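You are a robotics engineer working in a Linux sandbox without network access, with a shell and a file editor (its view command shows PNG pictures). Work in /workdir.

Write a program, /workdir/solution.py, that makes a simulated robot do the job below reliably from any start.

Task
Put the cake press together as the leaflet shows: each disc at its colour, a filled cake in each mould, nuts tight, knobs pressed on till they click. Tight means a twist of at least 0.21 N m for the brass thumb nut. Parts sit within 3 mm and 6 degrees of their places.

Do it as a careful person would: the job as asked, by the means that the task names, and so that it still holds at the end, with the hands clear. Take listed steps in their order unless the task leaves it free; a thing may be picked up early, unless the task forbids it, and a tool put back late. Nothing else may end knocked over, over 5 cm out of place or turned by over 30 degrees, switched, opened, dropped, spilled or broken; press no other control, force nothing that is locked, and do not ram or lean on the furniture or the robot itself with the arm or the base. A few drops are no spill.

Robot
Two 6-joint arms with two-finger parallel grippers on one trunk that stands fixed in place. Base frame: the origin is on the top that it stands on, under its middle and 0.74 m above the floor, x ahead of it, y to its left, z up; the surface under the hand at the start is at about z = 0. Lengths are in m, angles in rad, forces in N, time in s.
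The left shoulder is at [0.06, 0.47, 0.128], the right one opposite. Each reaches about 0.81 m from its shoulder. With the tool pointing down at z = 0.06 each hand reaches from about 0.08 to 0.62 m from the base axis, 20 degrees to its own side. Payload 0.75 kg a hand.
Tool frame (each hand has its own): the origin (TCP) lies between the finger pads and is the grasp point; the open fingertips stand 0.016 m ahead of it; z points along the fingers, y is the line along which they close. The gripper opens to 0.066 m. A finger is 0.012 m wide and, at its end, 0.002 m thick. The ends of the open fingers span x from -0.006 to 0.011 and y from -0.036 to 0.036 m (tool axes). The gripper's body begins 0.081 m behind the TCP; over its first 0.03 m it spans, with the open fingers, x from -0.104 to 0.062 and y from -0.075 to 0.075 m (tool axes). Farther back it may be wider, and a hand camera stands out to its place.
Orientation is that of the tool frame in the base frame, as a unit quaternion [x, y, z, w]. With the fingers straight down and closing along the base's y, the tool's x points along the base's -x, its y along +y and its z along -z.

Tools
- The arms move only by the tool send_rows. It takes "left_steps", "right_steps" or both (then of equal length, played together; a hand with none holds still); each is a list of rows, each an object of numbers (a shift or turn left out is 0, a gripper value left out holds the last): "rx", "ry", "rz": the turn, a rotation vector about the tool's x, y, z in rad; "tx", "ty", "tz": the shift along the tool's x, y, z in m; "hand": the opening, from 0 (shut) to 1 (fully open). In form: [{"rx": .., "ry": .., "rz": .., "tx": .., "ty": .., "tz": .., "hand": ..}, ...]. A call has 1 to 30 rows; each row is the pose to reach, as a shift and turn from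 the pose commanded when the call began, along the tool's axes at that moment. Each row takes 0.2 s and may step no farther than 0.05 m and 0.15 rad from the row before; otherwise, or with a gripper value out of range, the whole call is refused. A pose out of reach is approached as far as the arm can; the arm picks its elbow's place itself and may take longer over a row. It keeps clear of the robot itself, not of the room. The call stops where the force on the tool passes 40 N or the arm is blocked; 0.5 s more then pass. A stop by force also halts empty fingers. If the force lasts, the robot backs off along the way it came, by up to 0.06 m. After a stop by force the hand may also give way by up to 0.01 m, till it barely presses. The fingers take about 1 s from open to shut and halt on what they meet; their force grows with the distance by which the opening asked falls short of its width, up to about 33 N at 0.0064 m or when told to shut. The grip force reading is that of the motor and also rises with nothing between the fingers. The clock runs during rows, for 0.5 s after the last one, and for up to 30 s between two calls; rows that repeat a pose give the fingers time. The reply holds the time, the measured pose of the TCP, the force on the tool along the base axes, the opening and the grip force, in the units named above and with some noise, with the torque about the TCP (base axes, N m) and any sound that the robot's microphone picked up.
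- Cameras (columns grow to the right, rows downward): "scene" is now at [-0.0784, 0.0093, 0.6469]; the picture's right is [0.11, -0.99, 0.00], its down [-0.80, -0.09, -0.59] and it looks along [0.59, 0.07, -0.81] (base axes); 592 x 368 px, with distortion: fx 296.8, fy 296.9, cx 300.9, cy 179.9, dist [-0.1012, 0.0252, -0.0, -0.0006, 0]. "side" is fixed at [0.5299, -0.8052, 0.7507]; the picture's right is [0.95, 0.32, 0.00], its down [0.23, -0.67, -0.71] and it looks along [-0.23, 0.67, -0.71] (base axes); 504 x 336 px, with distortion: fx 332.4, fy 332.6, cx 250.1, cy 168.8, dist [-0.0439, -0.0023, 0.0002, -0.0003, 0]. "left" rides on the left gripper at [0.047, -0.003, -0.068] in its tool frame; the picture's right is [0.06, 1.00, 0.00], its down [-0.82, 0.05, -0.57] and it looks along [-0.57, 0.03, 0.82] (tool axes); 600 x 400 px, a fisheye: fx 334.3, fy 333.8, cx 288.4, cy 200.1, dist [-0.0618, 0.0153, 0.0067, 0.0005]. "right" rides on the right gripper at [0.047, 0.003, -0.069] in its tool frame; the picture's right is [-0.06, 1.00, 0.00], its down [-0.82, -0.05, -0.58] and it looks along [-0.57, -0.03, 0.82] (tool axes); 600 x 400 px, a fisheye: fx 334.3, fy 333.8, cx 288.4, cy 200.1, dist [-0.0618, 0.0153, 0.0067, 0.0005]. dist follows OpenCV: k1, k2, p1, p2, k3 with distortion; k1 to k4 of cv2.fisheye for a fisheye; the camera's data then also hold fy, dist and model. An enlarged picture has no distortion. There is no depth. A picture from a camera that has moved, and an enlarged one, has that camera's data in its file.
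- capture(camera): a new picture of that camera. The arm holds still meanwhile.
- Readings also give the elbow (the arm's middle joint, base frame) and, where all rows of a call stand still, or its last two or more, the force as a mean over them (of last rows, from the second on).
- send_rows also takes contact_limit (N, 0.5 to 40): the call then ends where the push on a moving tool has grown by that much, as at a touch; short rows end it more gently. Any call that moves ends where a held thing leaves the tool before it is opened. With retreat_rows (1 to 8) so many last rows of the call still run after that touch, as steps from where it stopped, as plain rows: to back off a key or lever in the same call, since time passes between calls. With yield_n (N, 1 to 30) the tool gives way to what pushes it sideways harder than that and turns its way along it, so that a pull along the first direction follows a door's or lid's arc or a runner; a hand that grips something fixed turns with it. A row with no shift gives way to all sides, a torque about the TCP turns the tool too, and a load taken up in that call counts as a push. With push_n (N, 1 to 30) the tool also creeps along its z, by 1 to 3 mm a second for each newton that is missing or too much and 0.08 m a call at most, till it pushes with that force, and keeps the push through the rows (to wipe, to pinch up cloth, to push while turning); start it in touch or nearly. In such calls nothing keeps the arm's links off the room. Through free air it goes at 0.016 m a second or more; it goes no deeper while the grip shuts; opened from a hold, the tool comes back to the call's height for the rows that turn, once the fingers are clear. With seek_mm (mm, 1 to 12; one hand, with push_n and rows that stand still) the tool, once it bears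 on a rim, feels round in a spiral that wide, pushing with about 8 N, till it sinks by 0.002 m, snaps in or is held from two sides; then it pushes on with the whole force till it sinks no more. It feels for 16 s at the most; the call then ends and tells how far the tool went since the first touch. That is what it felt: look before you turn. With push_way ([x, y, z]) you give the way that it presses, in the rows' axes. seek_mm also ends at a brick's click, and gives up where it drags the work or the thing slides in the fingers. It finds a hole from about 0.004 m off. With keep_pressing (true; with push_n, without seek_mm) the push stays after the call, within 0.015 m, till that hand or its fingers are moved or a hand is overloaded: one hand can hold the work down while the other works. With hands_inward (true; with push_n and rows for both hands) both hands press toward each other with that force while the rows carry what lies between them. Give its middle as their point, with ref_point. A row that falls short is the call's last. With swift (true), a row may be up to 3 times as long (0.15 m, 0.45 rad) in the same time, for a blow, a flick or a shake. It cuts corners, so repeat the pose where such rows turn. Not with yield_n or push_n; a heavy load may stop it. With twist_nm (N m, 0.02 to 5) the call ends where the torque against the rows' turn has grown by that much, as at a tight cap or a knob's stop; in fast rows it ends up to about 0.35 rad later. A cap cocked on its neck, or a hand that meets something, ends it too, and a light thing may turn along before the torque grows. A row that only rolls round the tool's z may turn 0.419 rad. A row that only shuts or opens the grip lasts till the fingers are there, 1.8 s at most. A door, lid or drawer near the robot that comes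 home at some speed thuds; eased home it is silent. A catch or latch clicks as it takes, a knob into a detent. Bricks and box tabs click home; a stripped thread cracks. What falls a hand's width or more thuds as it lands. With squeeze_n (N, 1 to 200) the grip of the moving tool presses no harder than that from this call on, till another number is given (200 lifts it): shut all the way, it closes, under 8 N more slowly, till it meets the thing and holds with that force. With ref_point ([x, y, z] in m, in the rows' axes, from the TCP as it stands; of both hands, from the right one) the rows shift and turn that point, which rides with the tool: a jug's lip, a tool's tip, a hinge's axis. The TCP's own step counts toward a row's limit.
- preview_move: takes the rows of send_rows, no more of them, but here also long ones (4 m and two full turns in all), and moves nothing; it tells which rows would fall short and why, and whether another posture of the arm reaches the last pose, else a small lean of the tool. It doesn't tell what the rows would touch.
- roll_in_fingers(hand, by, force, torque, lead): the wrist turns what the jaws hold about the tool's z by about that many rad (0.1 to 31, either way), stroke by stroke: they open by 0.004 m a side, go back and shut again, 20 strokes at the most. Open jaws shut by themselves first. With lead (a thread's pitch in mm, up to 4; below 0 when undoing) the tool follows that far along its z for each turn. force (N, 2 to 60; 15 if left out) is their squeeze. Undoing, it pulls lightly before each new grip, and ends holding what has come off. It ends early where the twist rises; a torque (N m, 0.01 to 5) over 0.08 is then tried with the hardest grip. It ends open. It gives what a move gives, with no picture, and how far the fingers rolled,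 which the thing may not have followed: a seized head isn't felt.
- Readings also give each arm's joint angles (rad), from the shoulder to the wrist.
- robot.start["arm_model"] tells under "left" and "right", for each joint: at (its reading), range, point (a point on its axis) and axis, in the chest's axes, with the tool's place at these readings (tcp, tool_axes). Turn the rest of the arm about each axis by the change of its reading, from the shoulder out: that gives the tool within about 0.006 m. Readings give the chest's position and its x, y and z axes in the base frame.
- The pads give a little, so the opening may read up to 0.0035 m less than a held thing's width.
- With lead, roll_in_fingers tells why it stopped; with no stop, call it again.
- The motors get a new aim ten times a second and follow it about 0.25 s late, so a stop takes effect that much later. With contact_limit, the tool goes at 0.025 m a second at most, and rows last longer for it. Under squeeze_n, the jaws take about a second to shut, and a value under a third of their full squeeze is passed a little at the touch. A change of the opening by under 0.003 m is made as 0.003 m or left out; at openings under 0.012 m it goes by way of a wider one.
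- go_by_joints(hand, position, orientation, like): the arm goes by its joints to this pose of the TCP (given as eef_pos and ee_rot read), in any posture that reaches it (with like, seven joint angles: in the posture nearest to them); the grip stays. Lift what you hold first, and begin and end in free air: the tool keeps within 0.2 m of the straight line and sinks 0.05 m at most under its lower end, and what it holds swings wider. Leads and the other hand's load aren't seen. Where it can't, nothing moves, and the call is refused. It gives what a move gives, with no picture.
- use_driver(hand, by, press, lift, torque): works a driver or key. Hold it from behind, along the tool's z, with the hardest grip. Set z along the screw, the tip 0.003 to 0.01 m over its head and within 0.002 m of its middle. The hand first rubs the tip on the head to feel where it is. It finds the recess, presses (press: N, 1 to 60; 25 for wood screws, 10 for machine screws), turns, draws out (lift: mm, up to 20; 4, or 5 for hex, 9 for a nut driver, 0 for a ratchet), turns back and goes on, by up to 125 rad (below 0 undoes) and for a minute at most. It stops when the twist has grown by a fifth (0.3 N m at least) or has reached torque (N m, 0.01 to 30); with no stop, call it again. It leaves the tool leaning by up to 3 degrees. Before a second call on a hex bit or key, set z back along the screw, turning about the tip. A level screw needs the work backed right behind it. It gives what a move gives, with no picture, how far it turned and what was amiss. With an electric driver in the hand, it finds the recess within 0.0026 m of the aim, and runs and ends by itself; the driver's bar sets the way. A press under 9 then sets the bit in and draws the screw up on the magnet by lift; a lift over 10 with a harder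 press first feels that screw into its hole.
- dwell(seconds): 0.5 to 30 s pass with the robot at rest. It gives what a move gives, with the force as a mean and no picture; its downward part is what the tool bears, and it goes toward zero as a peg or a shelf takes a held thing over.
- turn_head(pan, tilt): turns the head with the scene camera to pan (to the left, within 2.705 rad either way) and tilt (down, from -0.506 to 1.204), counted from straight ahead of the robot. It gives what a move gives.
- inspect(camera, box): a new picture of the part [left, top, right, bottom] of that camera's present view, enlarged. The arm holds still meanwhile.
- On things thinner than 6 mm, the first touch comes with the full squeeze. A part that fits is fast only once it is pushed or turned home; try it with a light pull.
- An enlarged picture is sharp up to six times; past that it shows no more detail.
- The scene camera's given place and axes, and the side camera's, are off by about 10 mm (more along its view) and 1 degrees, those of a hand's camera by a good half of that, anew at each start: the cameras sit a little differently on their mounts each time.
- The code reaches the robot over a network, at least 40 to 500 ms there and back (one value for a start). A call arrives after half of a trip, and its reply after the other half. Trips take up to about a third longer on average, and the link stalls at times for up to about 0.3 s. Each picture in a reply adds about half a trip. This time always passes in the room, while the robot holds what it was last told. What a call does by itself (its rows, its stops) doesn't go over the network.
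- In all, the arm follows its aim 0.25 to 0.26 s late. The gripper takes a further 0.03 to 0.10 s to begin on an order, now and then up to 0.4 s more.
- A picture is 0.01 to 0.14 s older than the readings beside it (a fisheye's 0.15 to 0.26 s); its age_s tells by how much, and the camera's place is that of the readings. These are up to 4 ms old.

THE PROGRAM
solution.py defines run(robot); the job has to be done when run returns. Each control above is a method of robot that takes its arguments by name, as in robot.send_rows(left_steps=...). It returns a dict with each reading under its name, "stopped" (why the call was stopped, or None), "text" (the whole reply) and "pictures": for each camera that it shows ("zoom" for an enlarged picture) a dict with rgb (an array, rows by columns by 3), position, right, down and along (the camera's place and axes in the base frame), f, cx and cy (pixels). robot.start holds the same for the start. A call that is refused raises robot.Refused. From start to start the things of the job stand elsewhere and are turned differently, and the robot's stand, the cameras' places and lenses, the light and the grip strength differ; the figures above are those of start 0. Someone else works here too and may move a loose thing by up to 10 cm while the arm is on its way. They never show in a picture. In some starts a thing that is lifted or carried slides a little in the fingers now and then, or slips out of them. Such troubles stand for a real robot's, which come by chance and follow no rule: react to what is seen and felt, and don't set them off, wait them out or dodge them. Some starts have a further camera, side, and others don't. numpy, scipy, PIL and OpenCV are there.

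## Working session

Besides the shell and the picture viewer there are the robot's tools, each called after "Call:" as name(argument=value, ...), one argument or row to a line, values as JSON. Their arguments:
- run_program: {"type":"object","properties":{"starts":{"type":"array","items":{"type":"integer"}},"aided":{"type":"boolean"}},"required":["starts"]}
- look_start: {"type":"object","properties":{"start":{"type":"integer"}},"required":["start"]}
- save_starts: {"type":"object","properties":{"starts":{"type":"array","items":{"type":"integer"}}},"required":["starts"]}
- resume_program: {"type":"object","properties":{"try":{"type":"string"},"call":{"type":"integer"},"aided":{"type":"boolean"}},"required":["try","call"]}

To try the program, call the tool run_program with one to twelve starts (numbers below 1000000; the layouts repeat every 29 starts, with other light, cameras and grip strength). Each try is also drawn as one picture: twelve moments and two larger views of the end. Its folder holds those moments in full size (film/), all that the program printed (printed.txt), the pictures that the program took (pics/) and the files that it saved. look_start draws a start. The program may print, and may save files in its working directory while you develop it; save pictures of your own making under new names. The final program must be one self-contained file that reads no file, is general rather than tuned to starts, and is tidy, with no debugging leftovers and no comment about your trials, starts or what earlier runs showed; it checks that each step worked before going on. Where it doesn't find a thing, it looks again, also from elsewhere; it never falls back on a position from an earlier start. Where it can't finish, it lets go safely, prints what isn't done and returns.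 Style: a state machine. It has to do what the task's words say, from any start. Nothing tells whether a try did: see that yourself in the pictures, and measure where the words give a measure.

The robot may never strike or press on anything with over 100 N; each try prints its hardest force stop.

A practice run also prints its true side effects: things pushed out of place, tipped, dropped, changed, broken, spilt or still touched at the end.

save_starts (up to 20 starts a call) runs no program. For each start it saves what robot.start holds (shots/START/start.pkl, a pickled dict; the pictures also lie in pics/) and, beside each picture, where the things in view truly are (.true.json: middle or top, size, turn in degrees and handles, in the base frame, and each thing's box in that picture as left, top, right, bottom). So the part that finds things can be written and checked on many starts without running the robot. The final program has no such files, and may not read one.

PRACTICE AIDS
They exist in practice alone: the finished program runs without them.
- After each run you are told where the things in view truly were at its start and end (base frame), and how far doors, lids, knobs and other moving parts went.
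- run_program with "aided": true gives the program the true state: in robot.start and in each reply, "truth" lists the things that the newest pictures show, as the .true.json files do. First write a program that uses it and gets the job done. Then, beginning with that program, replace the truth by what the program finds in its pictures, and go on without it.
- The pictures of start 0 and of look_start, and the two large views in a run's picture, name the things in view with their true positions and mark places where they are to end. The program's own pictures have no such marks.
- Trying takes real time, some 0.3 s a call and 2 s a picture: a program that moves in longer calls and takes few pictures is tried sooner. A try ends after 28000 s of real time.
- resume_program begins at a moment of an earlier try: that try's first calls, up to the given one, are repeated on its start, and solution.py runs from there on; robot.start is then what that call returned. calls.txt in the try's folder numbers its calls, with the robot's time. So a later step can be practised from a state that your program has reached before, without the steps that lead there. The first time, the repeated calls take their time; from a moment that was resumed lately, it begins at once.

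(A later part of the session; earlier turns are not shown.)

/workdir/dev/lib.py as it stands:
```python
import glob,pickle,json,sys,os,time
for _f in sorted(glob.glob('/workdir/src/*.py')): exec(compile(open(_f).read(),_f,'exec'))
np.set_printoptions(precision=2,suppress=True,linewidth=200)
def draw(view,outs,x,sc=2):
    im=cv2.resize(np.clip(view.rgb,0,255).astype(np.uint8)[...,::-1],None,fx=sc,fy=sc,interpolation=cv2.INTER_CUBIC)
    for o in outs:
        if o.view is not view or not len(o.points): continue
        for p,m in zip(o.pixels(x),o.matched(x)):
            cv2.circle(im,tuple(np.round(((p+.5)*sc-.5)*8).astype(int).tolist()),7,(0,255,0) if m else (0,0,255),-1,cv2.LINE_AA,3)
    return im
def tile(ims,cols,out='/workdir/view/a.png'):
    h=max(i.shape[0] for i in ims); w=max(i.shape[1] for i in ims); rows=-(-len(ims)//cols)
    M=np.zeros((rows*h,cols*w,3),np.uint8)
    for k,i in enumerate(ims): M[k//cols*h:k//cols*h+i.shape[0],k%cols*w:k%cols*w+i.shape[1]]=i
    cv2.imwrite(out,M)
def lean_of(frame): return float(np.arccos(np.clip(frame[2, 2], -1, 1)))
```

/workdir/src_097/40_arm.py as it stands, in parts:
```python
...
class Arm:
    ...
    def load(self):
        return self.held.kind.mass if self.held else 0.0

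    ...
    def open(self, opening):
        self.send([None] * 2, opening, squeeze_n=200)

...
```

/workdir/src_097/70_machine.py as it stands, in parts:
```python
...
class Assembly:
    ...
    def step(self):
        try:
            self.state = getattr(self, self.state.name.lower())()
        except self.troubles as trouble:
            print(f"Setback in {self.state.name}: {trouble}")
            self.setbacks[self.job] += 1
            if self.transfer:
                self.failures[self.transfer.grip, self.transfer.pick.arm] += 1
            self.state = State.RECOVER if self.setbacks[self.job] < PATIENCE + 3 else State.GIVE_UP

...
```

```bash
cd /workdir/dev; ls /tmp/near.py; cat nutabs.py; cat nutz.py | head -60; timeout 200 python nutend.py 238; awk 'NR>=755{d=$2-p; if($4=="go_by_joints" && d>1.3) print $0, d} {p=$2}' ../runs/098_start238/calls.txt; cat ../runs/100_start238/printed.txt | cut -c1-200
```

```text
/tmp/near.py
"""nutabs.py RUN start:px,py,post pic...: nut height over the bar in hand pictures"""
from lib import *
def view_of(f):
    j=json.load(open(f)); j['rgb']=cv2.imread(f[:-4]+'png')[...,::-1]; return View(j)
def height(v,px,py,y,z0=0.002):
    plate=Thing(PLATE,upright(px,py)); bar=Thing(BAR.shape,upright(px,py,BAR.seat),BAR)
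    nut=Thing(LOBED_NUT,upright(px,py+y*MM,NUT.seat+z0),NUT)
    tr=twists(x=span(0.015,0.0015),y=span(0.015,0.0015),z=span(0.01,0.005),rz=span(12*DEG,12*DEG))
    seen=measure(nut,v,(0.02,0.02,0.02,0.001,0.001,0.5),trials=tr,tries=5)
    v.camera=shifted(v.camera,nut.place-seen.place); nut=replace(seen,frame=shifted(seen.frame,nut.place-seen.place))
    piv=pose(None,nut.place+0.018*UP)
    rods=[Thing(k.shape,upright(px,py+s*MM,k.seat),k) for s in STATIONS for k in (MOULD,PLUNGER)]
    m,mb,cov=register([bar,plate],v,piv,(0.003,0.003,0.01,0.1,0.1,0.1),rods+[nut],twists(rx=span(6*DEG,DEG),ry=span(6*DEG,DEG),rz=span(4*DEG,2*DEG),z=span(0.004,0.004)),2,4)
    v.camera=inverse(m)@v.camera; nut=nut.moved(inverse(m)); nut.frame=upright(*nut.place,yaw_of(nut.frame))
    seen=measure(nut,v,(0.002,0.002,0.01,0.0,0.0,0.5))
    return (seen.place[2]-NUT.seat)*1000,mb,seen.match,cov[2,2]**.5*1000,yaw_of(seen.frame)/DEG%30,[bar,plate,seen],rods
if __name__=='__main__':
    s,xy=sys.argv[2].split(':'); px,py,y=[float(v) for v in xy.split(',')]; d='/workdir/runs/%s_start%s'%(sys.argv[1],s); ims=[]
    for n in sys.argv[3:]:
        v=view_of(glob.glob(d+'/pics/%03d_*.json'%int(n))[0]); r=height(v,px*MM,py*MM,y)
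        print(s,n,'z %+.1f  bar m %.2f nut m %.2f sd %.1f yaw %.0f'%r[:5],flush=True)
"""nutz.py RUN start:px,py ...: end height of each nut over the bar, from the last enlarged scene pictures"""
from lib import *
import re
def view_of(f):
    j=json.load(open(f)); j['rgb']=cv2.imread(f[:-4]+'png')[...,::-1]; return View(j)
def joint(v,px,py,y):
    """camera by bar + plate, then the nut along its stud"""
    plate=Thing(PLATE,upright(px,py)); bar=Thing(BAR.shape,upright(px,py,BAR.seat),BAR)
    nut=Thing(LOBED_NUT,upright(px,py+y*MM,NUT.seat),NUT)
    rods=[Thing(k.shape,upright(px,py+s*MM,k.seat),k) for s in STATIONS for k in (MOULD,PLUNGER,KNOB)]
    m,mb,_=register([bar],v,pose(None,nut.place),(0.02,0.02,0.001,0.02,0.02,0.03),rods+[nut],twists(x=span(0.024,0.001),y=span(0.024,0.001)),2,3)
    v.camera=inverse(m)@v.camera
    seen=measure(nut,v,(0.00001,0.00001,0.01,0,0,0.5),trials=twists(z=span(0.004,0.0005),rz=span(12*DEG,6*DEG)),tries=4)
    return (seen.place[2]-NUT.seat)*1000,mb,seen.match,seen,bar
if __name__=='__main__':
  for a in sys.argv[2:]:
    s,xy=a.split(':'); px,py=[float(v)*MM for v in xy.split(',')]; d='/workdir/runs/%s_start%s'%(sys.argv[1],s)
    fs=sorted(glob.glob(d+'/pics/*zoom.json'),key=lambda f:int(os.path.basename(f).split('_')[0]))[-9:]
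    out=[]
    for y in POSTS:
        best=None
        for f in fs:
            v=view_of(f); p=v.project(np.array([px,py+y*MM,.115])); edge=min(p.min(),(v.size-p).min())
            if best is None or edge>best[0]: best=edge,v
        z,mb,mn,_,_=joint(best[1],px,py,y); out.append('%+.1f (bar %.2f nut %.2f edge %d)'%(z,mb,mn,best[0]))
    print(s,' | '.join(out),flush=True)
238 z-0.8 yaw 20 (0.81) -> 14 (0.82) d= -5 shift [1.9 0.2] | z+0.5 yaw 11 (0.72) -> 11 (0.79) d= -0 shift [-1.1  1.9]
880 1642.0 s go_by_joints 3
970 1832.1 s go_by_joints 3.1
1048 1989.4 s go_by_joints 7.5
1075 2034.8 s go_by_joints 2.4
begin [([0.3, -0.035, 0.108], -90.0, 0), ([0.3, 0.103, 0.123], -36.0, 0), ([0.055, -0.301, 0.009], 149.0, 0)] 
  0.08 F=[0.6, 0.0, 0.0] z=0.1373 w=0.0290  
  0.20 F=[0.6, 0.2, -0.2] z=0.1373 w=0.0290  
  0.18 F=[0.1, -0.3, 0.9] z=0.1373 w=0.0290  
  0.21 F=[0.6, 0.0, 0.0] z=0.1373 w=0.0290  
twist [([0.3, -0.035, 0.108], -90.0, 0), ([0.3, 0.103, 0.123], -39.0, 0), ([0.055, -0.301, 0.009], 149.0, 0)] 
  0.15 F=[0.4, 0.3, -0.5] z=0.1373 w=0.0289  
  0.19 F=[2.0, -3.5, -0.1] z=0.1373 w=0.0289  
  0.11 F=[2.7, -3.1, -0.7] z=0.1373 w=0.0288  
  0.06 F=[-1.9, 3.1, -0.1] z=0.1373 w=0.0288  
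  0.05 F=[-1.2, 3.0, 0.2] z=0.1373 w=0.0287  
  0.10 F=[-1.2, 2.7, -0.2] z=0.1374 w=0.0286  
twist [([0.3, -0.035, 0.108], -90.0, 0), ([0.3, 0.103, 0.123], -39.0, 0), ([0.055, -0.301, 0.009], 149.0, 0)] 
  -0.02 F=[0.7, -2.4, -0.1] z=0.1374 w=0.0286  
  0.07 F=[3.5, -5.7, 2.6] z=0.1374 w=0.0284  
  0.09 F=[3.1, -2.5, 0.4] z=0.1373 w=0.0284  
  0.17 F=[0.7, -1.1, 0.1] z=0.1373 w=0.0284  
  0.27 F=[-0.4, 2.6, -0.4] z=0.1374 w=0.0284  
  0.27 F=[4.5, -5.6, 3.0] z=0.1373 w=0.0283  
twist [([0.3, -0.035, 0.108], -90.0, 0), ([0.3, 0.103, 0.123], -39.0, 0), ([0.055, -0.301, 0.009], 149.0, 0)] 
  0.18 F=[-2.9, 7.1, 0.1] z=0.1374 w=0.0283  
  0.33 F=[-0.1, 1.9, 0.3] z=0.1374 w=0.0283  
  0.32 F=[-1.9, 3.2, 1.0] z=0.1374 w=0.0283  
tight [([0.3, -0.035, 0.108], -90.0, 0), ([0.3, 0.103, 0.123], -41.0, 0), ([0.055, -0.301, 0.009], 149.0, 0)] 
open [([0.3, -0.035, 0.108], -90.0, 0), ([0.3, 0.103, 0.123], -41.0, 0), ([0.055, -0.301, 0.009], 149.0, 0)] 
up [([0.3, -0.035, 0.108], -90.0, 0), ([0.3, 0.103, 0.123], -41.0, 0), ([0.055, -0.301, 0.009], 149.0, 0)] 
dwell [([0.3, -0.035, 0.108], -90.0, 0), ([0.3, 0.103, 0.123], -41.0, 0), ([0.055, -0.301, 0.009], 149.0, 0)] 
dwell [([0.3, -0.035, 0.108], -90.0, 0), ([0.3, 0.103, 0.123], -41.0, 0), ([0.055, -0.301, 0.009], 149.0, 0)] 
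dwell [([0.3, -0.035, 0.108], -90.0, 0), ([0.3, 0.103, 0.123], -41.0, 0), ([0.055, -0.301, 0.009], 149.0, 0)] 
dwell [([0.3, -0.035, 0.108], -90.0, 0), ([0.3, 0.103, 0.123], -41.0, 0), ([0.055, -0.301, 0.009], 149.0, 0)] 
dwell [([0.3, -0.035, 0.108], -90.0, 0), ([0.3, 0.103, 0.123], -41.0, 0), ([0.055, -0.301, 0.009], 149.0, 0)] 
dwell [([0.3, -0.035, 0.108], -90.0, 0), ([0.3, 0.103, 0.123], -41.0, 0), ([0.055, -0.301, 0.009], 149.0, 0)] 
dwell [([0.3, -0.035, 0.108], -90.0, 0), ([0.3, 0.103, 0.123], -41.0, 0), ([0.055, -0.301, 0.009], 149.0, 0)] 
dwell [([0.3, -0.035, 0.108], -90.0, 0), ([0.3, 0.103, 0.123], -41.0, 0), ([0.055, -0.301, 0.009], 149.0, 0)] 
```

```bash
cd /workdir/runs/098_start238; awk 'NR>=750{printf "%s %s %.1f | ", $1, substr($4,1,4), $2-p; if (NR%10==9) print ""} {p=$2}' calls.txt; echo; ls film; python - <<'E'
import json,glob,os,re
import numpy as np
fs=sorted(glob.glob('pics/*.json'),key=lambda f:int(os.path.basename(f).split('_')[0]))
for f in fs:
    n=int(os.path.basename(f).split('_')[0])
    if n>=790 and 'zoom' not in f:
        j=json.load(open(f)); print(os.path.basename(f)[:-5],np.round(np.array(j['position'])*1000).astype(int).tolist(),end='; ')
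E
```

```text
750 send 2.1 | 751 send 8.7 | 752 go_b 0.8 | 753 send 2.0 | 754 send 2.7 | 755 capt 0.0 | 756 send 1.7 | 757 send 1.4 | 758 send 1.4 | 759 send 1.6 | 
760 send 1.0 | 761 send 1.0 | 762 send 0.9 | 763 send 1.0 | 764 send 1.0 | 765 send 1.0 | 766 send 1.0 | 767 send 1.0 | 768 send 1.0 | 769 send 1.0 | 
770 send 1.0 | 771 send 1.0 | 772 send 1.0 | 773 send 1.0 | 774 send 0.9 | 775 send 1.0 | 776 send 1.0 | 777 send 1.0 | 778 send 1.0 | 779 send 1.2 | 
780 send 2.2 | 781 capt 0.1 | 782 go_b 1.3 | 783 send 5.5 | 784 send 5.4 | 785 send 0.9 | 786 go_b 0.8 | 787 send 5.3 | 788 send 5.0 | 789 capt 0.1 | 
790 send 2.6 | 791 capt 0.0 | 792 send 2.6 | 793 send 1.6 | 794 send 2.2 | 795 capt 0.1 | 796 go_b 1.2 | 797 send 4.3 | 798 capt 0.0 | 799 go_b 1.2 | 
800 send 4.5 | 801 capt 0.0 | 802 go_b 1.3 | 803 send 2.0 | 804 capt 0.1 | 805 send 2.1 | 806 send 1.5 | 807 send 1.5 | 808 send 1.4 | 809 capt 0.1 | 
810 send 2.2 | 811 capt 0.1 | 812 send 1.6 | 813 send 2.2 | 814 send 1.0 | 815 send 2.2 | 816 capt 0.1 | 817 send 2.3 | 818 send 2.4 | 819 send 4.8 | 
820 send 1.6 | 821 send 3.6 | 822 capt 0.1 | 823 send 2.1 | 824 send 4.5 | 825 send 1.2 | 826 send 3.7 | 827 capt 0.0 | 828 send 1.6 | 829 send 2.0 | 
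830 send 4.8 | 831 send 1.6 | 832 send 3.6 | 833 capt 0.1 | 834 send 2.5 | 835 send 4.0 | 836 send 1.2 | 837 send 3.6 | 838 capt 0.1 | 839 send 1.5 | 
840 send 2.4 | 841 send 4.0 | 842 send 1.2 | 843 send 3.7 | 844 capt 0.1 | 845 send 1.8 | 846 send 11.4 | 847 send 1.2 | 848 send 2.8 | 849 capt 0.1 | 
850 send 1.7 | 851 send 9.0 | 852 go_b 0.8 | 853 send 1.2 | 854 send 2.8 | 855 capt 0.0 | 856 send 1.8 | 857 send 1.2 | 858 send 1.6 | 859 send 1.0 | 
860 send 1.0 | 861 send 1.0 | 862 send 0.9 | 863 send 1.0 | 864 send 1.0 | 865 send 1.0 | 866 send 1.0 | 867 send 1.0 | 868 send 1.0 | 869 send 1.0 | 
870 send 1.0 | 871 send 1.1 | 872 send 1.0 | 873 send 1.0 | 874 send 0.9 | 875 send 1.0 | 876 send 1.0 | 877 send 1.2 | 878 send 2.2 | 879 capt 0.1 | 
880 go_b 3.0 | 881 send 6.5 | 882 send 6.4 | 883 send 1.2 | 884 go_b 0.8 | 885 send 5.3 | 886 send 4.6 | 887 capt 0.1 | 888 send 2.3 | 889 capt 0.1 | 
890 send 2.4 | 891 send 1.8 | 892 send 2.2 | 893 go_b 0.8 | 894 send 4.8 | 895 send 5.2 | 896 send 1.2 | 897 go_b 0.8 | 898 send 5.3 | 899 send 4.8 | 
900 send 1.9 | 901 send 1.8 | 902 send 1.6 | 903 send 1.2 | 904 send 1.2 | 905 send 0.8 | 906 send 1.8 | 907 capt 0.1 | 908 go_b 1.0 | 909 send 1.2 | 
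910 capt 0.1 | 911 go_b 1.0 | 912 send 5.7 | 913 capt 0.1 | 914 go_b 1.0 | 915 send 3.6 | 916 capt 0.1 | 917 send 1.9 | 918 capt 0.1 | 919 send 2.3 | 
920 send 2.0 | 921 send 2.6 | 922 capt 0.1 | 923 send 1.6 | 924 send 1.6 | 925 send 1.8 | 926 send 1.2 | 927 send 1.1 | 928 send 1.2 | 929 send 1.4 | 
930 send 1.2 | 931 send 2.2 | 932 send 1.4 | 933 send 1.4 | 934 send 1.4 | 935 capt 0.1 | 936 send 1.1 | 937 go_b 0.8 | 938 send 4.7 | 939 send 4.8 | 
940 go_b 0.8 | 941 send 2.0 | 942 go_b 0.8 | 943 send 5.1 | 944 send 5.3 | 945 send 14.0 | 946 go_b 0.8 | 947 send 5.2 | 948 send 4.7 | 949 capt 0.0 | 
950 send 2.4 | 951 capt 0.1 | 952 send 2.5 | 953 send 1.7 | 954 send 2.0 | 955 capt 0.1 | 956 go_b 0.9 | 957 send 2.7 | 958 capt 0.1 | 959 go_b 1.0 | 
960 send 4.6 | 961 capt 0.1 | 962 go_b 0.9 | 963 send 2.3 | 964 capt 0.0 | 965 send 2.3 | 966 send 1.4 | 967 send 2.1 | 968 send 2.2 | 969 capt 0.1 | 
970 go_b 3.1 | 971 send 5.5 | 972 send 5.2 | 973 send 1.2 | 974 go_b 0.8 | 975 send 5.3 | 976 send 5.2 | 977 capt 0.1 | 978 send 2.1 | 979 capt 0.1 | 
980 send 2.4 | 981 send 1.6 | 982 send 1.6 | 983 send 1.8 | 984 go_b 0.8 | 985 send 5.3 | 986 send 5.2 | 987 send 1.2 | 988 go_b 0.8 | 989 send 5.3 | 
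990 send 4.9 | 991 send 1.8 | 992 send 1.8 | 993 send 1.4 | 994 send 1.2 | 995 send 1.2 | 996 send 0.8 | 997 send 1.8 | 998 capt 0.0 | 999 go_b 1.0 | 
1000 send 1.3 | 1001 capt 0.1 | 1002 go_b 1.0 | 1003 send 6.0 | 1004 capt 0.1 | 1005 go_b 1.0 | 1006 send 3.6 | 1007 capt 0.1 | 1008 send 2.1 | 1009 send 1.4 | 
1010 capt 0.1 | 1011 send 2.4 | 1012 send 1.6 | 1013 send 1.2 | 1014 send 2.6 | 1015 capt 0.1 | 1016 send 1.5 | 1017 send 1.7 | 1018 send 1.8 | 1019 send 1.2 | 
1020 send 1.2 | 1021 send 1.2 | 1022 send 1.2 | 1023 send 1.2 | 1024 send 1.2 | 1025 send 2.2 | 1026 send 1.4 | 1027 send 1.2 | 1028 send 1.1 | 1029 capt 0.1 | 
1030 send 2.9 | 1031 send 1.6 | 1032 send 1.3 | 1033 send 1.6 | 1034 send 1.4 | 1035 send 1.6 | 1036 send 2.6 | 1037 send 1.0 | 1038 capt 0.1 | 1039 send 1.2 | 
1040 go_b 0.8 | 1041 send 4.6 | 1042 send 4.8 | 1043 go_b 0.8 | 1044 send 2.0 | 1045 go_b 0.8 | 1046 send 5.1 | 1047 send 5.3 | 1048 go_b 7.5 | 1049 send 1.4 | 
1050 send 1.2 | 1051 go_b 0.8 | 1052 send 4.8 | 1053 send 4.6 | 1054 capt 0.1 | 1055 send 2.4 | 1056 capt 0.0 | 1057 send 2.4 | 1058 send 1.6 | 1059 send 2.1 | 
1060 capt 0.0 | 1061 go_b 1.0 | 1062 send 3.5 | 1063 capt 0.1 | 1064 go_b 0.9 | 1065 send 4.7 | 1066 capt 0.1 | 1067 go_b 0.9 | 1068 send 3.1 | 1069 capt 0.1 | 
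1070 send 2.1 | 1071 send 1.6 | 1072 send 1.2 | 1073 send 2.2 | 1074 capt 0.1 | 1075 go_b 2.4 | 1076 send 5.3 | 1077 send 5.2 | 1078 send 1.0 | 1079 go_b 0.8 | 
1080 send 5.3 | 1081 send 5.2 | 1082 capt 0.1 | 1083 send 2.2 | 1084 capt 0.0 | 1085 send 2.2 | 1086 send 1.4 | 1087 send 1.8 | 1088 send 1.8 | 1089 go_b 0.8 | 
1090 send 5.5 | 1091 send 5.2 | 1092 send 1.2 | 1093 go_b 0.8 | 1094 send 5.3 | 1095 send 5.3 | 1096 send 1.8 | 1097 send 1.8 | 1098 send 1.4 | 1099 send 1.4 | 
1100 send 1.4 | 1101 send 1.2 | 1102 send 1.2 | 1103 send 0.8 | 1104 send 1.8 | 1105 capt 0.1 | 1106 go_b 1.0 | 1107 send 1.2 | 1108 capt 0.1 | 1109 go_b 1.0 | 
1110 send 5.2 | 1111 capt 0.1 | 1112 go_b 1.0 | 1113 send 3.4 | 1114 capt 0.1 | 1115 send 2.0 | 1116 send 1.4 | 1117 capt 0.1 | 1118 send 1.5 | 1119 send 1.4 | 
1120 send 1.2 | 1121 send 1.4 | 1122 send 1.4 | 1123 send 2.0 | 1124 send 1.2 | 1125 send 2.4 | 1126 capt 0.0 | 1127 send 1.6 | 1128 send 1.5 | 1129 send 1.9 | 
1130 send 1.1 | 1131 send 1.2 | 1132 send 1.2 | 1133 send 1.2 | 1134 send 1.2 | 1135 send 1.2 | 1136 send 2.0 | 1137 send 1.4 | 1138 send 1.4 | 1139 send 1.4 | 
1140 capt 0.1 | 1141 send 1.1 | 1142 go_b 0.8 | 1143 send 5.8 | 1144 go_b 0.8 | 1145 send 2.0 | 1146 go_b 0.8 | 1147 send 5.6 | 1148 send 5.2 | 1149 go_b 0.8 | 
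1150 send 1.4 | 1151 insp 0.1 | 1152 insp 0.1 | 1153 insp 0.1 | 1154 insp 0.1 | 1155 insp 0.2 | 1156 insp 0.1 | 1157 insp 0.1 | 1158 insp 0.2 | 1159 insp 0.1 | 

00_0s.png
01_76s.png
02_135s.png
03_212s.png
04_335s.png
05_521s.png
06_728s.png
07_945s.png
08_1168s.png
09_1436s.png
10_1775s.png
11_2177s.png
795_left [322, 62, 210]; 800_left [322, 62, 210]; 807_left [322, 61, 206]; 813_left [322, 62, 206]; 840_left [307, 59, 232]; 848_right [78, -342, 127]; 850_right [78, -339, 109]; 854_right [78, -339, 106]; 857_right [78, -339, 244]; 860_right [269, -204, 241]; 863_right [268, -206, 227]; 868_right [268, -206, 218]; 870_right [268, -205, 212]; 876_right [338, -141, 240]; 882_right [336, -141, 214]; 887_right [335, -142, 212]; 893_right [336, -141, 210]; 898_right [336, -141, 207]; 904_right [336, -140, 207]; 910_right [336, -141, 206]; 916_right [336, -141, 206]; 940_right [342, -156, 233]; 948_left [126, 288, 137]; 950_left [126, 288, 116]; 969_left [235, 498, 359]; 972_left [235, 498, 359]; 975_left [255, 78, 357]; 978_left [261, 67, 276]; 980_left [262, 65, 267]; 984_left [260, 67, 285]; 997_left [263, 64, 286]; 1012_left [60, 198, 137]; 1014_left [60, 199, 117]; 1018_left [61, 200, 112]; 1021_left [62, 200, 152]; 1024_left [123, 34, 153]; 1027_left [122, 34, 121]; 1032_left [122, 34, 127]; 1040_right [116, -52, 134]; 1042_right [117, -50, 114]; 1062_right [234, -498, 358]; 1065_right [234, -498, 358]; 1068_right [246, -70, 359]; 1071_right [256, -51, 275]; 1074_right [256, -50, 266]; 1079_right [256, -50, 283]; 1093_right [257, -48, 285]; 1102_right [256, -52, 284]; 1119_left [232, 242, 136]; 1121_left [233, 243, 116]; 1125_left [232, 243, 112]; 1128_left [233, 244, 198]; 1131_left [123, 36, 198]; 1134_left [123, 35, 122]; 1139_left [124, 35, 127]; 1147_right [118, -51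, 135]; 1149_right [118, -48, 114]; 1171_right [234, -497, 358]; 1174_right [234, -497, 358]; 1177_right [256, -125, 356]; 1180_right [256, -126, 276]; 1183_right [257, -125, 267]; 1192_right [256, -125, 281]; 1206_right [257, -124, 284]; 
```

```bash
cd /workdir; nproc; uptime; sed -n 1,216p src/25_parts.py | grep -n -i -B1 -A6 "nut\|knob\|STATIONS =\|POSTS =" | head -150; python dev/show.py measure register nut_on_stud in_place View 2>/dev/null
```

```text
2
 22:06:24 up 1 day,  7:38,  0 users,  load average: 0.07, 0.14, 0.15
2-
3:STATIONS = (82, 0, -82)
4:POSTS = (138, -138)
5-MARK_X = -43
6-SHOULDERS = {"left": (60, 470), "right": (60, -470)}
7-
8-
9-def plate_shape():
10-    shape = Shape().box((-55.9, 42.1), (-158.1, 158.1), (0, 15.8)).box((-13, 13), (-180, 180), (0, 9))
--
39-
40:def knob_shape():
41-    shape = Shape(1.5, roughness=1.2).turned((10.3, 15.8, 15.8, 14, 8), (0, 10.8, 20, 25, 27))
42-    for radius, low, high in ((15.9, 10.8, 20), (14, 20, 25), (10.3, 0, 10.8)):
43-        shape.cylinder(radius, low, high, outlined=False)
44-    return shape.circle(3.5, 0).circle(10.3, 0).circle(14, 25)
45-
46-
--
143-           halts=(0.16, 0.151, 0.144))
144:NUT = Kind("nut", Shape(1.5).cylinder(14.3, 7.8, 18.1).cylinder(9, 0, 7.8)
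145-           .circle(4.3, 0).circle(9, 0).circle(14.3, 7.8).circle(14.3, 18.1).circle(4.3, 18.1),
146-           POSTS, (0.0143, 0.018), width=0.029, hold=0.007, seat=0.114, entry=0.125, mass=0.04, perch=0.0075,
147-           rests=((47, 0.0058), (90, 0.0146), (180, 0.0181)))
148:KNOB = Kind("knob", knob_shape(),
149-            STATIONS, (0.0165, 0.018), width=0.032, hold=0.01, seat=0.157, entry=0.17, mass=0.02, perch=0.002,
150-            leeway=0.0018, rests=((90, 0.016), (180, 0.027)))
151:KINDS = (DISC, MOULD, CAKE, PLUNGER, BAR, NUT, KNOB)
152:LOBED_NUT = (Shape(1.2).cylinder(13.6, 6, 18.1, outlined=False).cylinder(9, 0, 6).circle(4.3, 0).circle(9, 0)
153-             .lobes(14.1, 0.5, 12, 6).lobes(14.1, 0.5, 12, 18.1).circle(4.3, 18.1))
154-HELD_CAKE = cake_shape(8, 0.875)
155-SUNK_CAKE = cake_shape(12)    # as it looks at the bottom of a mould
156-SUNK_ON_EDGE = (97, 0.024)    # how it rests there if it has turned onto its edge
157-MOULD_MOUTH = Shape().cylinder(60, 49, 50, bore=27, outlined=False)
158-
# 30
class View:
    """A picture with its lens, the pose given for its camera and the best estimate of that pose."""

    def __init__(self, picture, blur=0.7):
        self.rgb = cv2.GaussianBlur(np.asarray(picture["rgb"], np.float32), (0, 0), blur)
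        self.size = np.array(self.rgb.shape[1::-1])
        self.focal = np.array([picture["f"], picture.get("fy", picture["f"])])
        self.centre = np.array([picture["cx"], picture["cy"]])
        self.model = picture.get("model")
        self.dist = np.array(picture.get("dist", np.zeros(5)), float)
        axes = np.array([picture["right"], picture["down"], picture["along"]]).T
        self.given = pose(Rotation.from_matrix(axes).as_matrix(), picture["position"])
        self.camera = self.given
        self.blocked = np.zeros(self.rgb.shape[:2], bool)   # covered by the robot
        self.changed = np.zeros(self.rgb.shape[:2], bool)   # not as at the start, for no known reason
        self._directions = {}

    @cached_property
    def gain(self):
        """The factors that give the table's wood its known colour."""
        colours = self.rgb[~self.blocked][::17]
        warm = colours[colours[:, 0] > 1.2 * colours[:, 2] + 10]
        return WOOD / np.median(warm if len(warm) else colours, 0)

    def pixels(self, points):
        """Where points of the camera's frame lie in the picture."""
        x, y, z = np.moveaxis(points, -1, 0)
        k = self.dist
        if self.model == "fisheye":
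            radius = np.maximum(np.hypot(x, y), 1e-12)
            angle = np.minimum(np.arctan2(radius, z), 1.5)
            scale = angle * np.polyval([k[3], k[2], k[1], k[0], 1], angle ** 2) / radius
            x, y = x * scale, y * scale
        else:
            x, y = x / np.maximum(z, 1e-3), y / np.maximum(z, 1e-3)
            if self.model:
                square = np.minimum(x * x + y * y, 4.0)
                scale = np.polyval([k[4], k[1], k[0], 1], square)
                x, y = (x * scale + 2 * k[2] * x * y + k[3] * (square + 2 * x * x),
                        y * scale + 2 * k[3] * x * y + k[2] * (square + 2 * y * y))
        return np.stack([x, y], -1) * self.focal + self.centre

    def project(self, points):
        """Where points of the room lie in the picture."""
        return self.pixels(apply(inverse(self.camera), points))

    def rays(self, pixels):
        """The directions, in the camera's frame, in which pixels look."""
        flat = (np.asarray(pixels, float).reshape(-1, 2) - self.centre) / self.focal
        if self.model == "fisheye":
            radius = angle = length(flat)
            for _ in range(8):
                angle = radius / np.polyval([*self.dist[::-1], 1], angle ** 2)
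            return np.c_[unit(flat) * np.sin(angle)[:, None], np.cos(angle)]
        if self.model:
            flat = cv2.undistortPointsIter(flat[:, None], np.eye(3), self.dist, None, None,
                                           (cv2.TERM_CRITERIA_COUNT, 30, 0))[:, 0]
        return unit(np.c_[flat, np.ones(len(flat))])

    def on_level(self, pixels, height):
        """The points of the room at that height which the pixels show."""
        rays, eye = self.rays(pixels) @ self.camera[:3, :3].T, self.camera[:3, 3]
        return eye + rays * (height - eye[2]) / rays[:, 2:]

    def shows(self, pixels, border=3):
        """Which pixels are in the picture and not covered by the robot."""
        inside = ((pixels > border) & (pixels < self.size - 1 - border)).all(-1)
        spots = np.clip(np.round(pixels), 0, self.size - 1).astype(int)
        return inside & ~self.blocked[spots[..., 1], spots[..., 0]]

    def close_to(self, point):
        """Whether the picture shows details of less than a millimetre there."""
        return self.focal[0] * MM > 1.8 * length(point - self.camera[:3, 3])

    def unshaded(self):
        """The view with nothing but its hues, so that light and shade make no edges."""
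        view = copy(self)
        levels = np.log(cv2.GaussianBlur(self.rgb, (0, 0), 0.7) + 6)
        view.rgb, view._directions = 250 * (levels - levels.mean(-1, keepdims=True)), {}
        return view

    def without_relief(self):
        """The view without thin bright lines, such as the ridges of a pattern."""
        view, brush = copy(self), cv2.getStructuringElement(cv2.MORPH_ELLIPSE, (9, 9))
        view.rgb, view._directions = cv2.morphologyEx(self.rgb, cv2.MORPH_OPEN, brush), {}
        return view

    def directions(self, blur):
        if blur not in self._directions:
            field = edge_directions(self.rgb)
            field[self.blocked] = 0
            self._directions[blur] = cv2.GaussianBlur(field, (0, 0), blur)
        return self._directions[blur]

    def agreement(self, pixels, normals, blur):
        """How well the picture's edges near the pixels run across the normals."""
        x, y = np.moveaxis(normals, -1, 0)
        cos, sin = np.moveaxis(sample(self.directions(blur), pixels), -1, 0)
        return ((x * x - y * y) * cos + 2 * x * y * sin) / (x * x + y * y + 1e-18)

    def edges_near(self, pixels, normals, reach):
        """For each pixel, the offset along its normal to the best edge, and that edge's weight."""
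        steps = np.arange(-np.ceil(reach) - 1, np.ceil(reach) + 1.1, 0.5)
        line = pixels[:, None] + steps[:, None] * normals[:, None]
        aside = (normals[:, ::-1] * (1, -1))[:, None]
        left, middle, right = (sample(self.rgb, line + side * aside) for side in (-1, 0, 1))
        profile = (left + middle + right) / 3
        across = length(profile[:, 2:] - profile[:, :-2])
        along = length(right - left)[:, 2:-2] / 2
        before, peak, after = across[:, :-2], across[:, 1:-1], across[:, 2:]
        steps = steps[2:-2]
        is_edge = (peak >= before) & (peak > after) & (peak > 2.5) & (along < 0.6 * peak)
        merit = is_edge * np.sqrt(peak) * np.exp(-(steps / reach) ** 2)
        best = np.arange(len(pixels)), merit.argmax(1)
        bend = np.minimum(before[best] - 2 * peak[best] + after[best], -1e-6)
        offset = steps[best[1]] + np.clip(0.25 * (before[best] - after[best]) / bend, -0.5, 0.5)
        return offset, is_edge[best] * peak[best] ** 2 / (peak[best] ** 2 + 36)
# 35
def register(things, view, pivot, spread, others=(), trials=None, blur=2.0, tries=1):
    """The motion that brings the things to where the view shows them.

    They may shift along and turn about the pivot's axes, each by about its spread. The fit
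    begins with the trial twists that look most like the picture. Returns the motion, the
    share of the outline that the picture bears out, and the twist's covariance.
    """
    others = [other for other in others if other not in things]
    spread = np.maximum(spread, 1e-7)
    before, back = inverse(view.camera) @ pivot, inverse(pivot)

    def motion(twist):
        return pivot @ nudged(np.eye(4), twist) @ back

    def outline_at(twist):
        moved = [thing.moved(motion(twist)) for thing in things]
        edges = np.vstack([visible_edges(thing, view, moved + others) for thing in moved])
        undo = back @ inverse(motion(twist))
        return Outline(view, apply(undo, edges[:, :3]), edges[:, 3:] @ undo[:3, :3].T,
                       lambda unknowns: before @ nudged(np.eye(4), unknowns))

    starts = [np.zeros(6)]
    if trials is not None:
        outline = outline_at(starts[0]).thinned(200)
        if len(outline.points):
            starts = outline.promising(trials, blur, tries)
    best = np.eye(4), 0.0, np.diag(spread ** 2)
    roughness = things[0].shape.roughness
    for twist in starts:
        for reaches in ((2.5 * blur, 2 * blur, 1.5 * blur, 3), (3, 2, 2, 1.5)):
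            outline = outline_at(twist)
            twist, covariance = fit([outline], twist, spread, np.maximum(reaches, 1.5 * roughness ** 2))
        if len(outline.points) >= 12:
            match = outline.matched(twist, 1.2 * roughness).sum() / (len(outline.points) + 6)
            if match > best[1]:
                best = motion(twist), match, covariance
    return best
# 35
def measure(thing, view, spread, others=(), axes=None, **search):
    """The thing where the view shows it; it turns about its own origin."""
    motion, match, _ = register([thing], view, pose(axes, thing.place), spread, others, **search)
    return replace(thing.moved(motion), match=match)
# 35
def in_place(part, view, others):
    """A seated part where the view shows it, within its play."""
    return measure(part, view, (0.001, 0.001, 0, 0, 0, 0), others,
                   trials=twists(x=span(0.002, 0.0005), y=span(0.002, 0.0005)))
# 35
def nut_on_stud(nut, seat, view):
    """The nut on the stud of that seat, where the view shows it: straight, unless it clearly hangs askew."""
    nut = replace(nut, frame=upright(*seat[:2, 3], nut.place[2]))
    shifts, tilts = span(0.001, 0.001), span(0.56, 0.07)
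    straight = nut_by_lobes(nut, view, (0.001, 0.001, 0.01, 0, 0), x=shifts, y=shifts, z=span(0.005, 0.001))
    if straight.match > SURE:
        return straight
    askew = nut_by_lobes(nut, view, (0.003, 0.003, 0.01, 0.3, 0.3), x=2 * shifts, y=2 * shifts, z=3 * shifts,
                         rx=tilts, ry=tilts)
    return askew if askew.tilt > COCKED and askew.match > straight.match + 0.08 else straight
```

```bash
cd /workdir/dev; cat wrapper.py; cat lib.py | head -40; cat ed.py; cat build.py; cat /tmp/near.py | head -30; for d in ../runs/09[78]_start*; do echo $(basename $d) $(ls $d/pics | grep -c 'zoom.json') $(cat $d/printed.txt | tr '\n' ';' | sed 's/Setback in //g' | cut -c1-260); done
```

```text
import sys; sys.path.insert(0,'/workdir/dev')
from harness import *
def run(robot):
    ck=open('/workdir/dev/resume.txt').read().split()
    A,spy=begin(robot,glob.glob(rundir(ck[0])+'/ck/%s*'%ck[1])[0] if ck and robot.start.get('clock',1)>0 else None)
    exec(open('/workdir/dev/script.py').read(),dict(globals(),A=A,spy=spy))
import glob,pickle,json,sys,os,time
for _f in sorted(glob.glob('/workdir/src/*.py')): exec(compile(open(_f).read(),_f,'exec'))
np.set_printoptions(precision=2,suppress=True,linewidth=200)
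def draw(view,outs,x,sc=2):
    im=cv2.resize(np.clip(view.rgb,0,255).astype(np.uint8)[...,::-1],None,fx=sc,fy=sc,interpolation=cv2.INTER_CUBIC)
    for o in outs:
        if o.view is not view or not len(o.points): continue
        for p,m in zip(o.pixels(x),o.matched(x)):
            cv2.circle(im,tuple(np.round(((p+.5)*sc-.5)*8).astype(int).tolist()),7,(0,255,0) if m else (0,0,255),-1,cv2.LINE_AA,3)
    return im
def tile(ims,cols,out='/workdir/view/a.png'):
    h=max(i.shape[0] for i in ims); w=max(i.shape[1] for i in ims); rows=-(-len(ims)//cols)
    M=np.zeros((rows*h,cols*w,3),np.uint8)
    for k,i in enumerate(ims): M[k//cols*h:k//cols*h+i.shape[0],k%cols*w:k%cols*w+i.shape[1]]=i
    cv2.imwrite(out,M)
def lean_of(frame): return float(np.arccos(np.clip(frame[2, 2], -1, 1)))
import glob
def sub(n, old, new):
    path=glob.glob('/workdir/src/%s*'%n)[0]
    s=open(path).read(); assert s.count(old)==1,(path,old[:70],s.count(old)); open(path,'w').write(s.replace(old,new))
def between(n, a, b, new):
    """replace from the start of a up to (not including) b"""
    path=glob.glob('/workdir/src/%s*'%n)[0]
    s=open(path).read(); assert s.count(a)==1,(path,a,s.count(a)); i=s.index(a); j=s.index(b,i+len(a)) if b else len(s); open(path,'w').write(s[:i]+new+s[j:])
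import glob,sys
s='\n\n\n'.join(open(f).read().strip('\n') for f in sorted(glob.glob('/workdir/src/*.py')))+'\n'
open(sys.argv[1] if len(sys.argv)>1 else '/workdir/solution.py','w').write(s)
for i,l in enumerate(s.split('\n')):
    if len(l)>120: print('long',i+1,len(l))
print(s.count('\n'),'lines')
import ast,builtins,symtable,re
T=ast.parse(s); top=symtable.symtable(s,'s','exec'); G={x.get_name() for x in top.get_symbols() if x.is_assigned() or x.is_imported() or x.is_namespace()}
def walk(t):
    for x in t.get_symbols():
        n=x.get_name()
        if x.is_global() and n not in G and not hasattr(builtins,n): print('undefined',n,'in',t.get_name())
    for c in t.get_children(): walk(c)
walk(top)
for f in ast.walk(T):
    if isinstance(f,ast.FunctionDef):
        N=[x for x in ast.walk(f) if isinstance(x,ast.Name)]
        for n in ({x.id for x in N if isinstance(x.ctx,ast.Store)}|{a.arg for a in f.args.args})-{x.id for x in N if isinstance(x.ctx,ast.Load)}-{'_','self'}: print('unused local',n,'in',f.name)
D={}
for c in T.body:
    if isinstance(c,ast.ClassDef):
        A=[x for x in ast.walk(c) if isinstance(x,ast.Attribute) and getattr(x.value,'id','')=='self']
        d=D[c.name]={x.attr for x in A if isinstance(x.ctx,ast.Store)}|{getattr(f,'name',None) or getattr(getattr(f,'target',None) or (getattr(f,'targets',[0])[0]),'id',None) for f in c.body}
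        for x in A:
            if x.attr not in d: print('no attr',c.name,x.attr)
for x in ast.walk(T):
    if isinstance(x,ast.Attribute):
        o=getattr(x.value,'id',None) or getattr(x.value,'attr',None)
        k={'arm':'Arm','bench':'Bench','transfer':'Transfer','stance':'Stance','brace':'Stance','pick':'Stance','kind':'Kind','part':'Thing','view':'View','geometry':'Geometry'}.get(o)
        if k and x.attr not in D[k]: print('no attr',o,x.attr,x.lineno)
S=set(re.findall(r'State\.([A-Z_]+)',s))
for n in S-{'DONE'}:
    if n.lower() not in D['Assembly']: print('no state',n)
for n in G|{a for d in D.values() for a in d if a}:
    if len(re.findall(r'\b%s\b'%n,s))<2 and n.upper() not in S and n!='run': print('unused',n)
import re as _re, lib as _l
_src=''.join(open(f).read() for f in sorted(__import__('glob').glob('/workdir/src/*.py')))
for _n in set(_re.findall(r'State\.([A-Z_]+)',_src)):
    if _n not in _l.State.__members__: print('NO STATE',_n)
for _n in _l.State.__members__:
    if _n!='DONE' and not hasattr(_l.Assembly,_n.lower()): print('NO METHOD',_n)
import sys; sys.path.insert(0,'/workdir/dev')
from lib import *
import re
def mount(hand):
    j=json.load(open('/workdir/start0/pics/000_%s.json'%hand)); j['rgb']=np.zeros((400,600,3)); 
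    s=1 if hand=='left' else -1
    ax=np.array([[0.06*s,1,0],[-0.82,0.05*s,-0.57],[-0.57,0.03*s,0.82]]).T
    return pose(Rotation.from_matrix(ax).as_matrix(),(0.047,-0.003*s,-0.068))
P={217:(300,65),218:(300,-35),219:(250,-85),220:(300,-35),221:(250,-35),222:(300,-35),223:(300,65),224:(300,-85),225:(300,-35),226:(250,15),227:(300,65),228:(300,65),229:(250,-35),230:(300,-35),231:(300,-35),232:(300,-35),233:(300,15),234:(300,65),235:(300,-35),236:(300,-35),237:(300,-35),238:(300,-35),239:(250,15),240:(250,-85)}
if __name__=='__main__':
  for s,(px,py) in P.items():
    d=glob.glob('/workdir/runs/09[78]_start%d'%s)[0]
    fs=sorted([f for f in glob.glob(d+'/pics/*.json') if re.search(r'\d+_(left|right).json',f)],key=lambda f:int(os.path.basename(f).split('_')[0]))
    nuts=[Thing(NUT.shape,upright(px*MM,(py+y)*MM,NUT.seat),NUT) for y in POSTS]; out=[]
    for f in fs[-45:]:
        j=json.load(open(f)); j['rgb']=np.zeros((4,4,3)); hand=re.search('left|right',os.path.basename(f))[0]
        tool=View(j).given@inverse(mount(hand))
        if tool[2,3]>0.1: continue
        b=gripper_balls(0.045); c=apply(tool,b[:,:3])
        for k,n in enumerate(nuts):
            g=min((n.distance(c+dz*UP)-b[:,3]).min() for dz in np.arange(-0.02,0.05,0.005))
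            if g<0.03: out.append('%s nut%d %.0fmm'%(os.path.basename(f)[:-5],k+1,g*1000))
    print(s,out)
097_start217 27 CARRY: the right arm was stopped: stopped in row 7 (right hand): the held thing left the tool; the commanded pose is now the measured one;
097_start218 18
097_start219 18
097_start220 18
097_start221 27 APPROACH: the disc is not where it was;
097_start222 18
097_start223 36 APPROACH: the mould is not where it was;APPROACH: the plunger is not where it was;
097_start224 27 PRESS: the knob did not click;
097_start225 18
097_start226 27 TIGHTEN: the nut is not tight yet;
097_start227 27 APPROACH: the mould is not where it was;CARRY: the bar is not in the fingers as it was;CARRY: the bar is not in the fingers as it was;
097_start228 18
098_start229 18
098_start230 36 CARRY: the right arm was stopped: stopped in row 12 (right hand): the held thing left the tool; the commanded pose is now the measured one;CARRY: the right arm was stopped: stopped in row 9 (right hand): the held thing left the tool; the commanded pose is now
098_start231 27 APPROACH: the mould is not where it was;
098_start232 27 GRASP: the left arm was stopped: stopped in row 6 (left hand): the held thing left the tool; the commanded pose is now the measured one;
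098_start233 18
098_start234 27 APPROACH: the knob is not where it was;
098_start235 18
098_start236 27 CARRY: the bar is not in the fingers as it was;CARRY: the bar is not in the fingers as it was;CARRY: the left arm was stopped: stopped in row 7 (left hand): the held thing left the tool; the commanded pose is now the measured one;
098_start237 54 CARRY: the left arm was stopped: stopped in row 13 (left hand): the held thing left the tool; the commanded pose is now the measured one;CARRY: the right arm was stopped: stopped in row 10 (right hand): the held thing left the tool; the commanded pose is now t
098_start238 45 APPROACH: the bar is not where it was;APPROACH: the bar is not where it was;APPROACH: the bar is not where it was;
098_start239 18
098_start240 18
```

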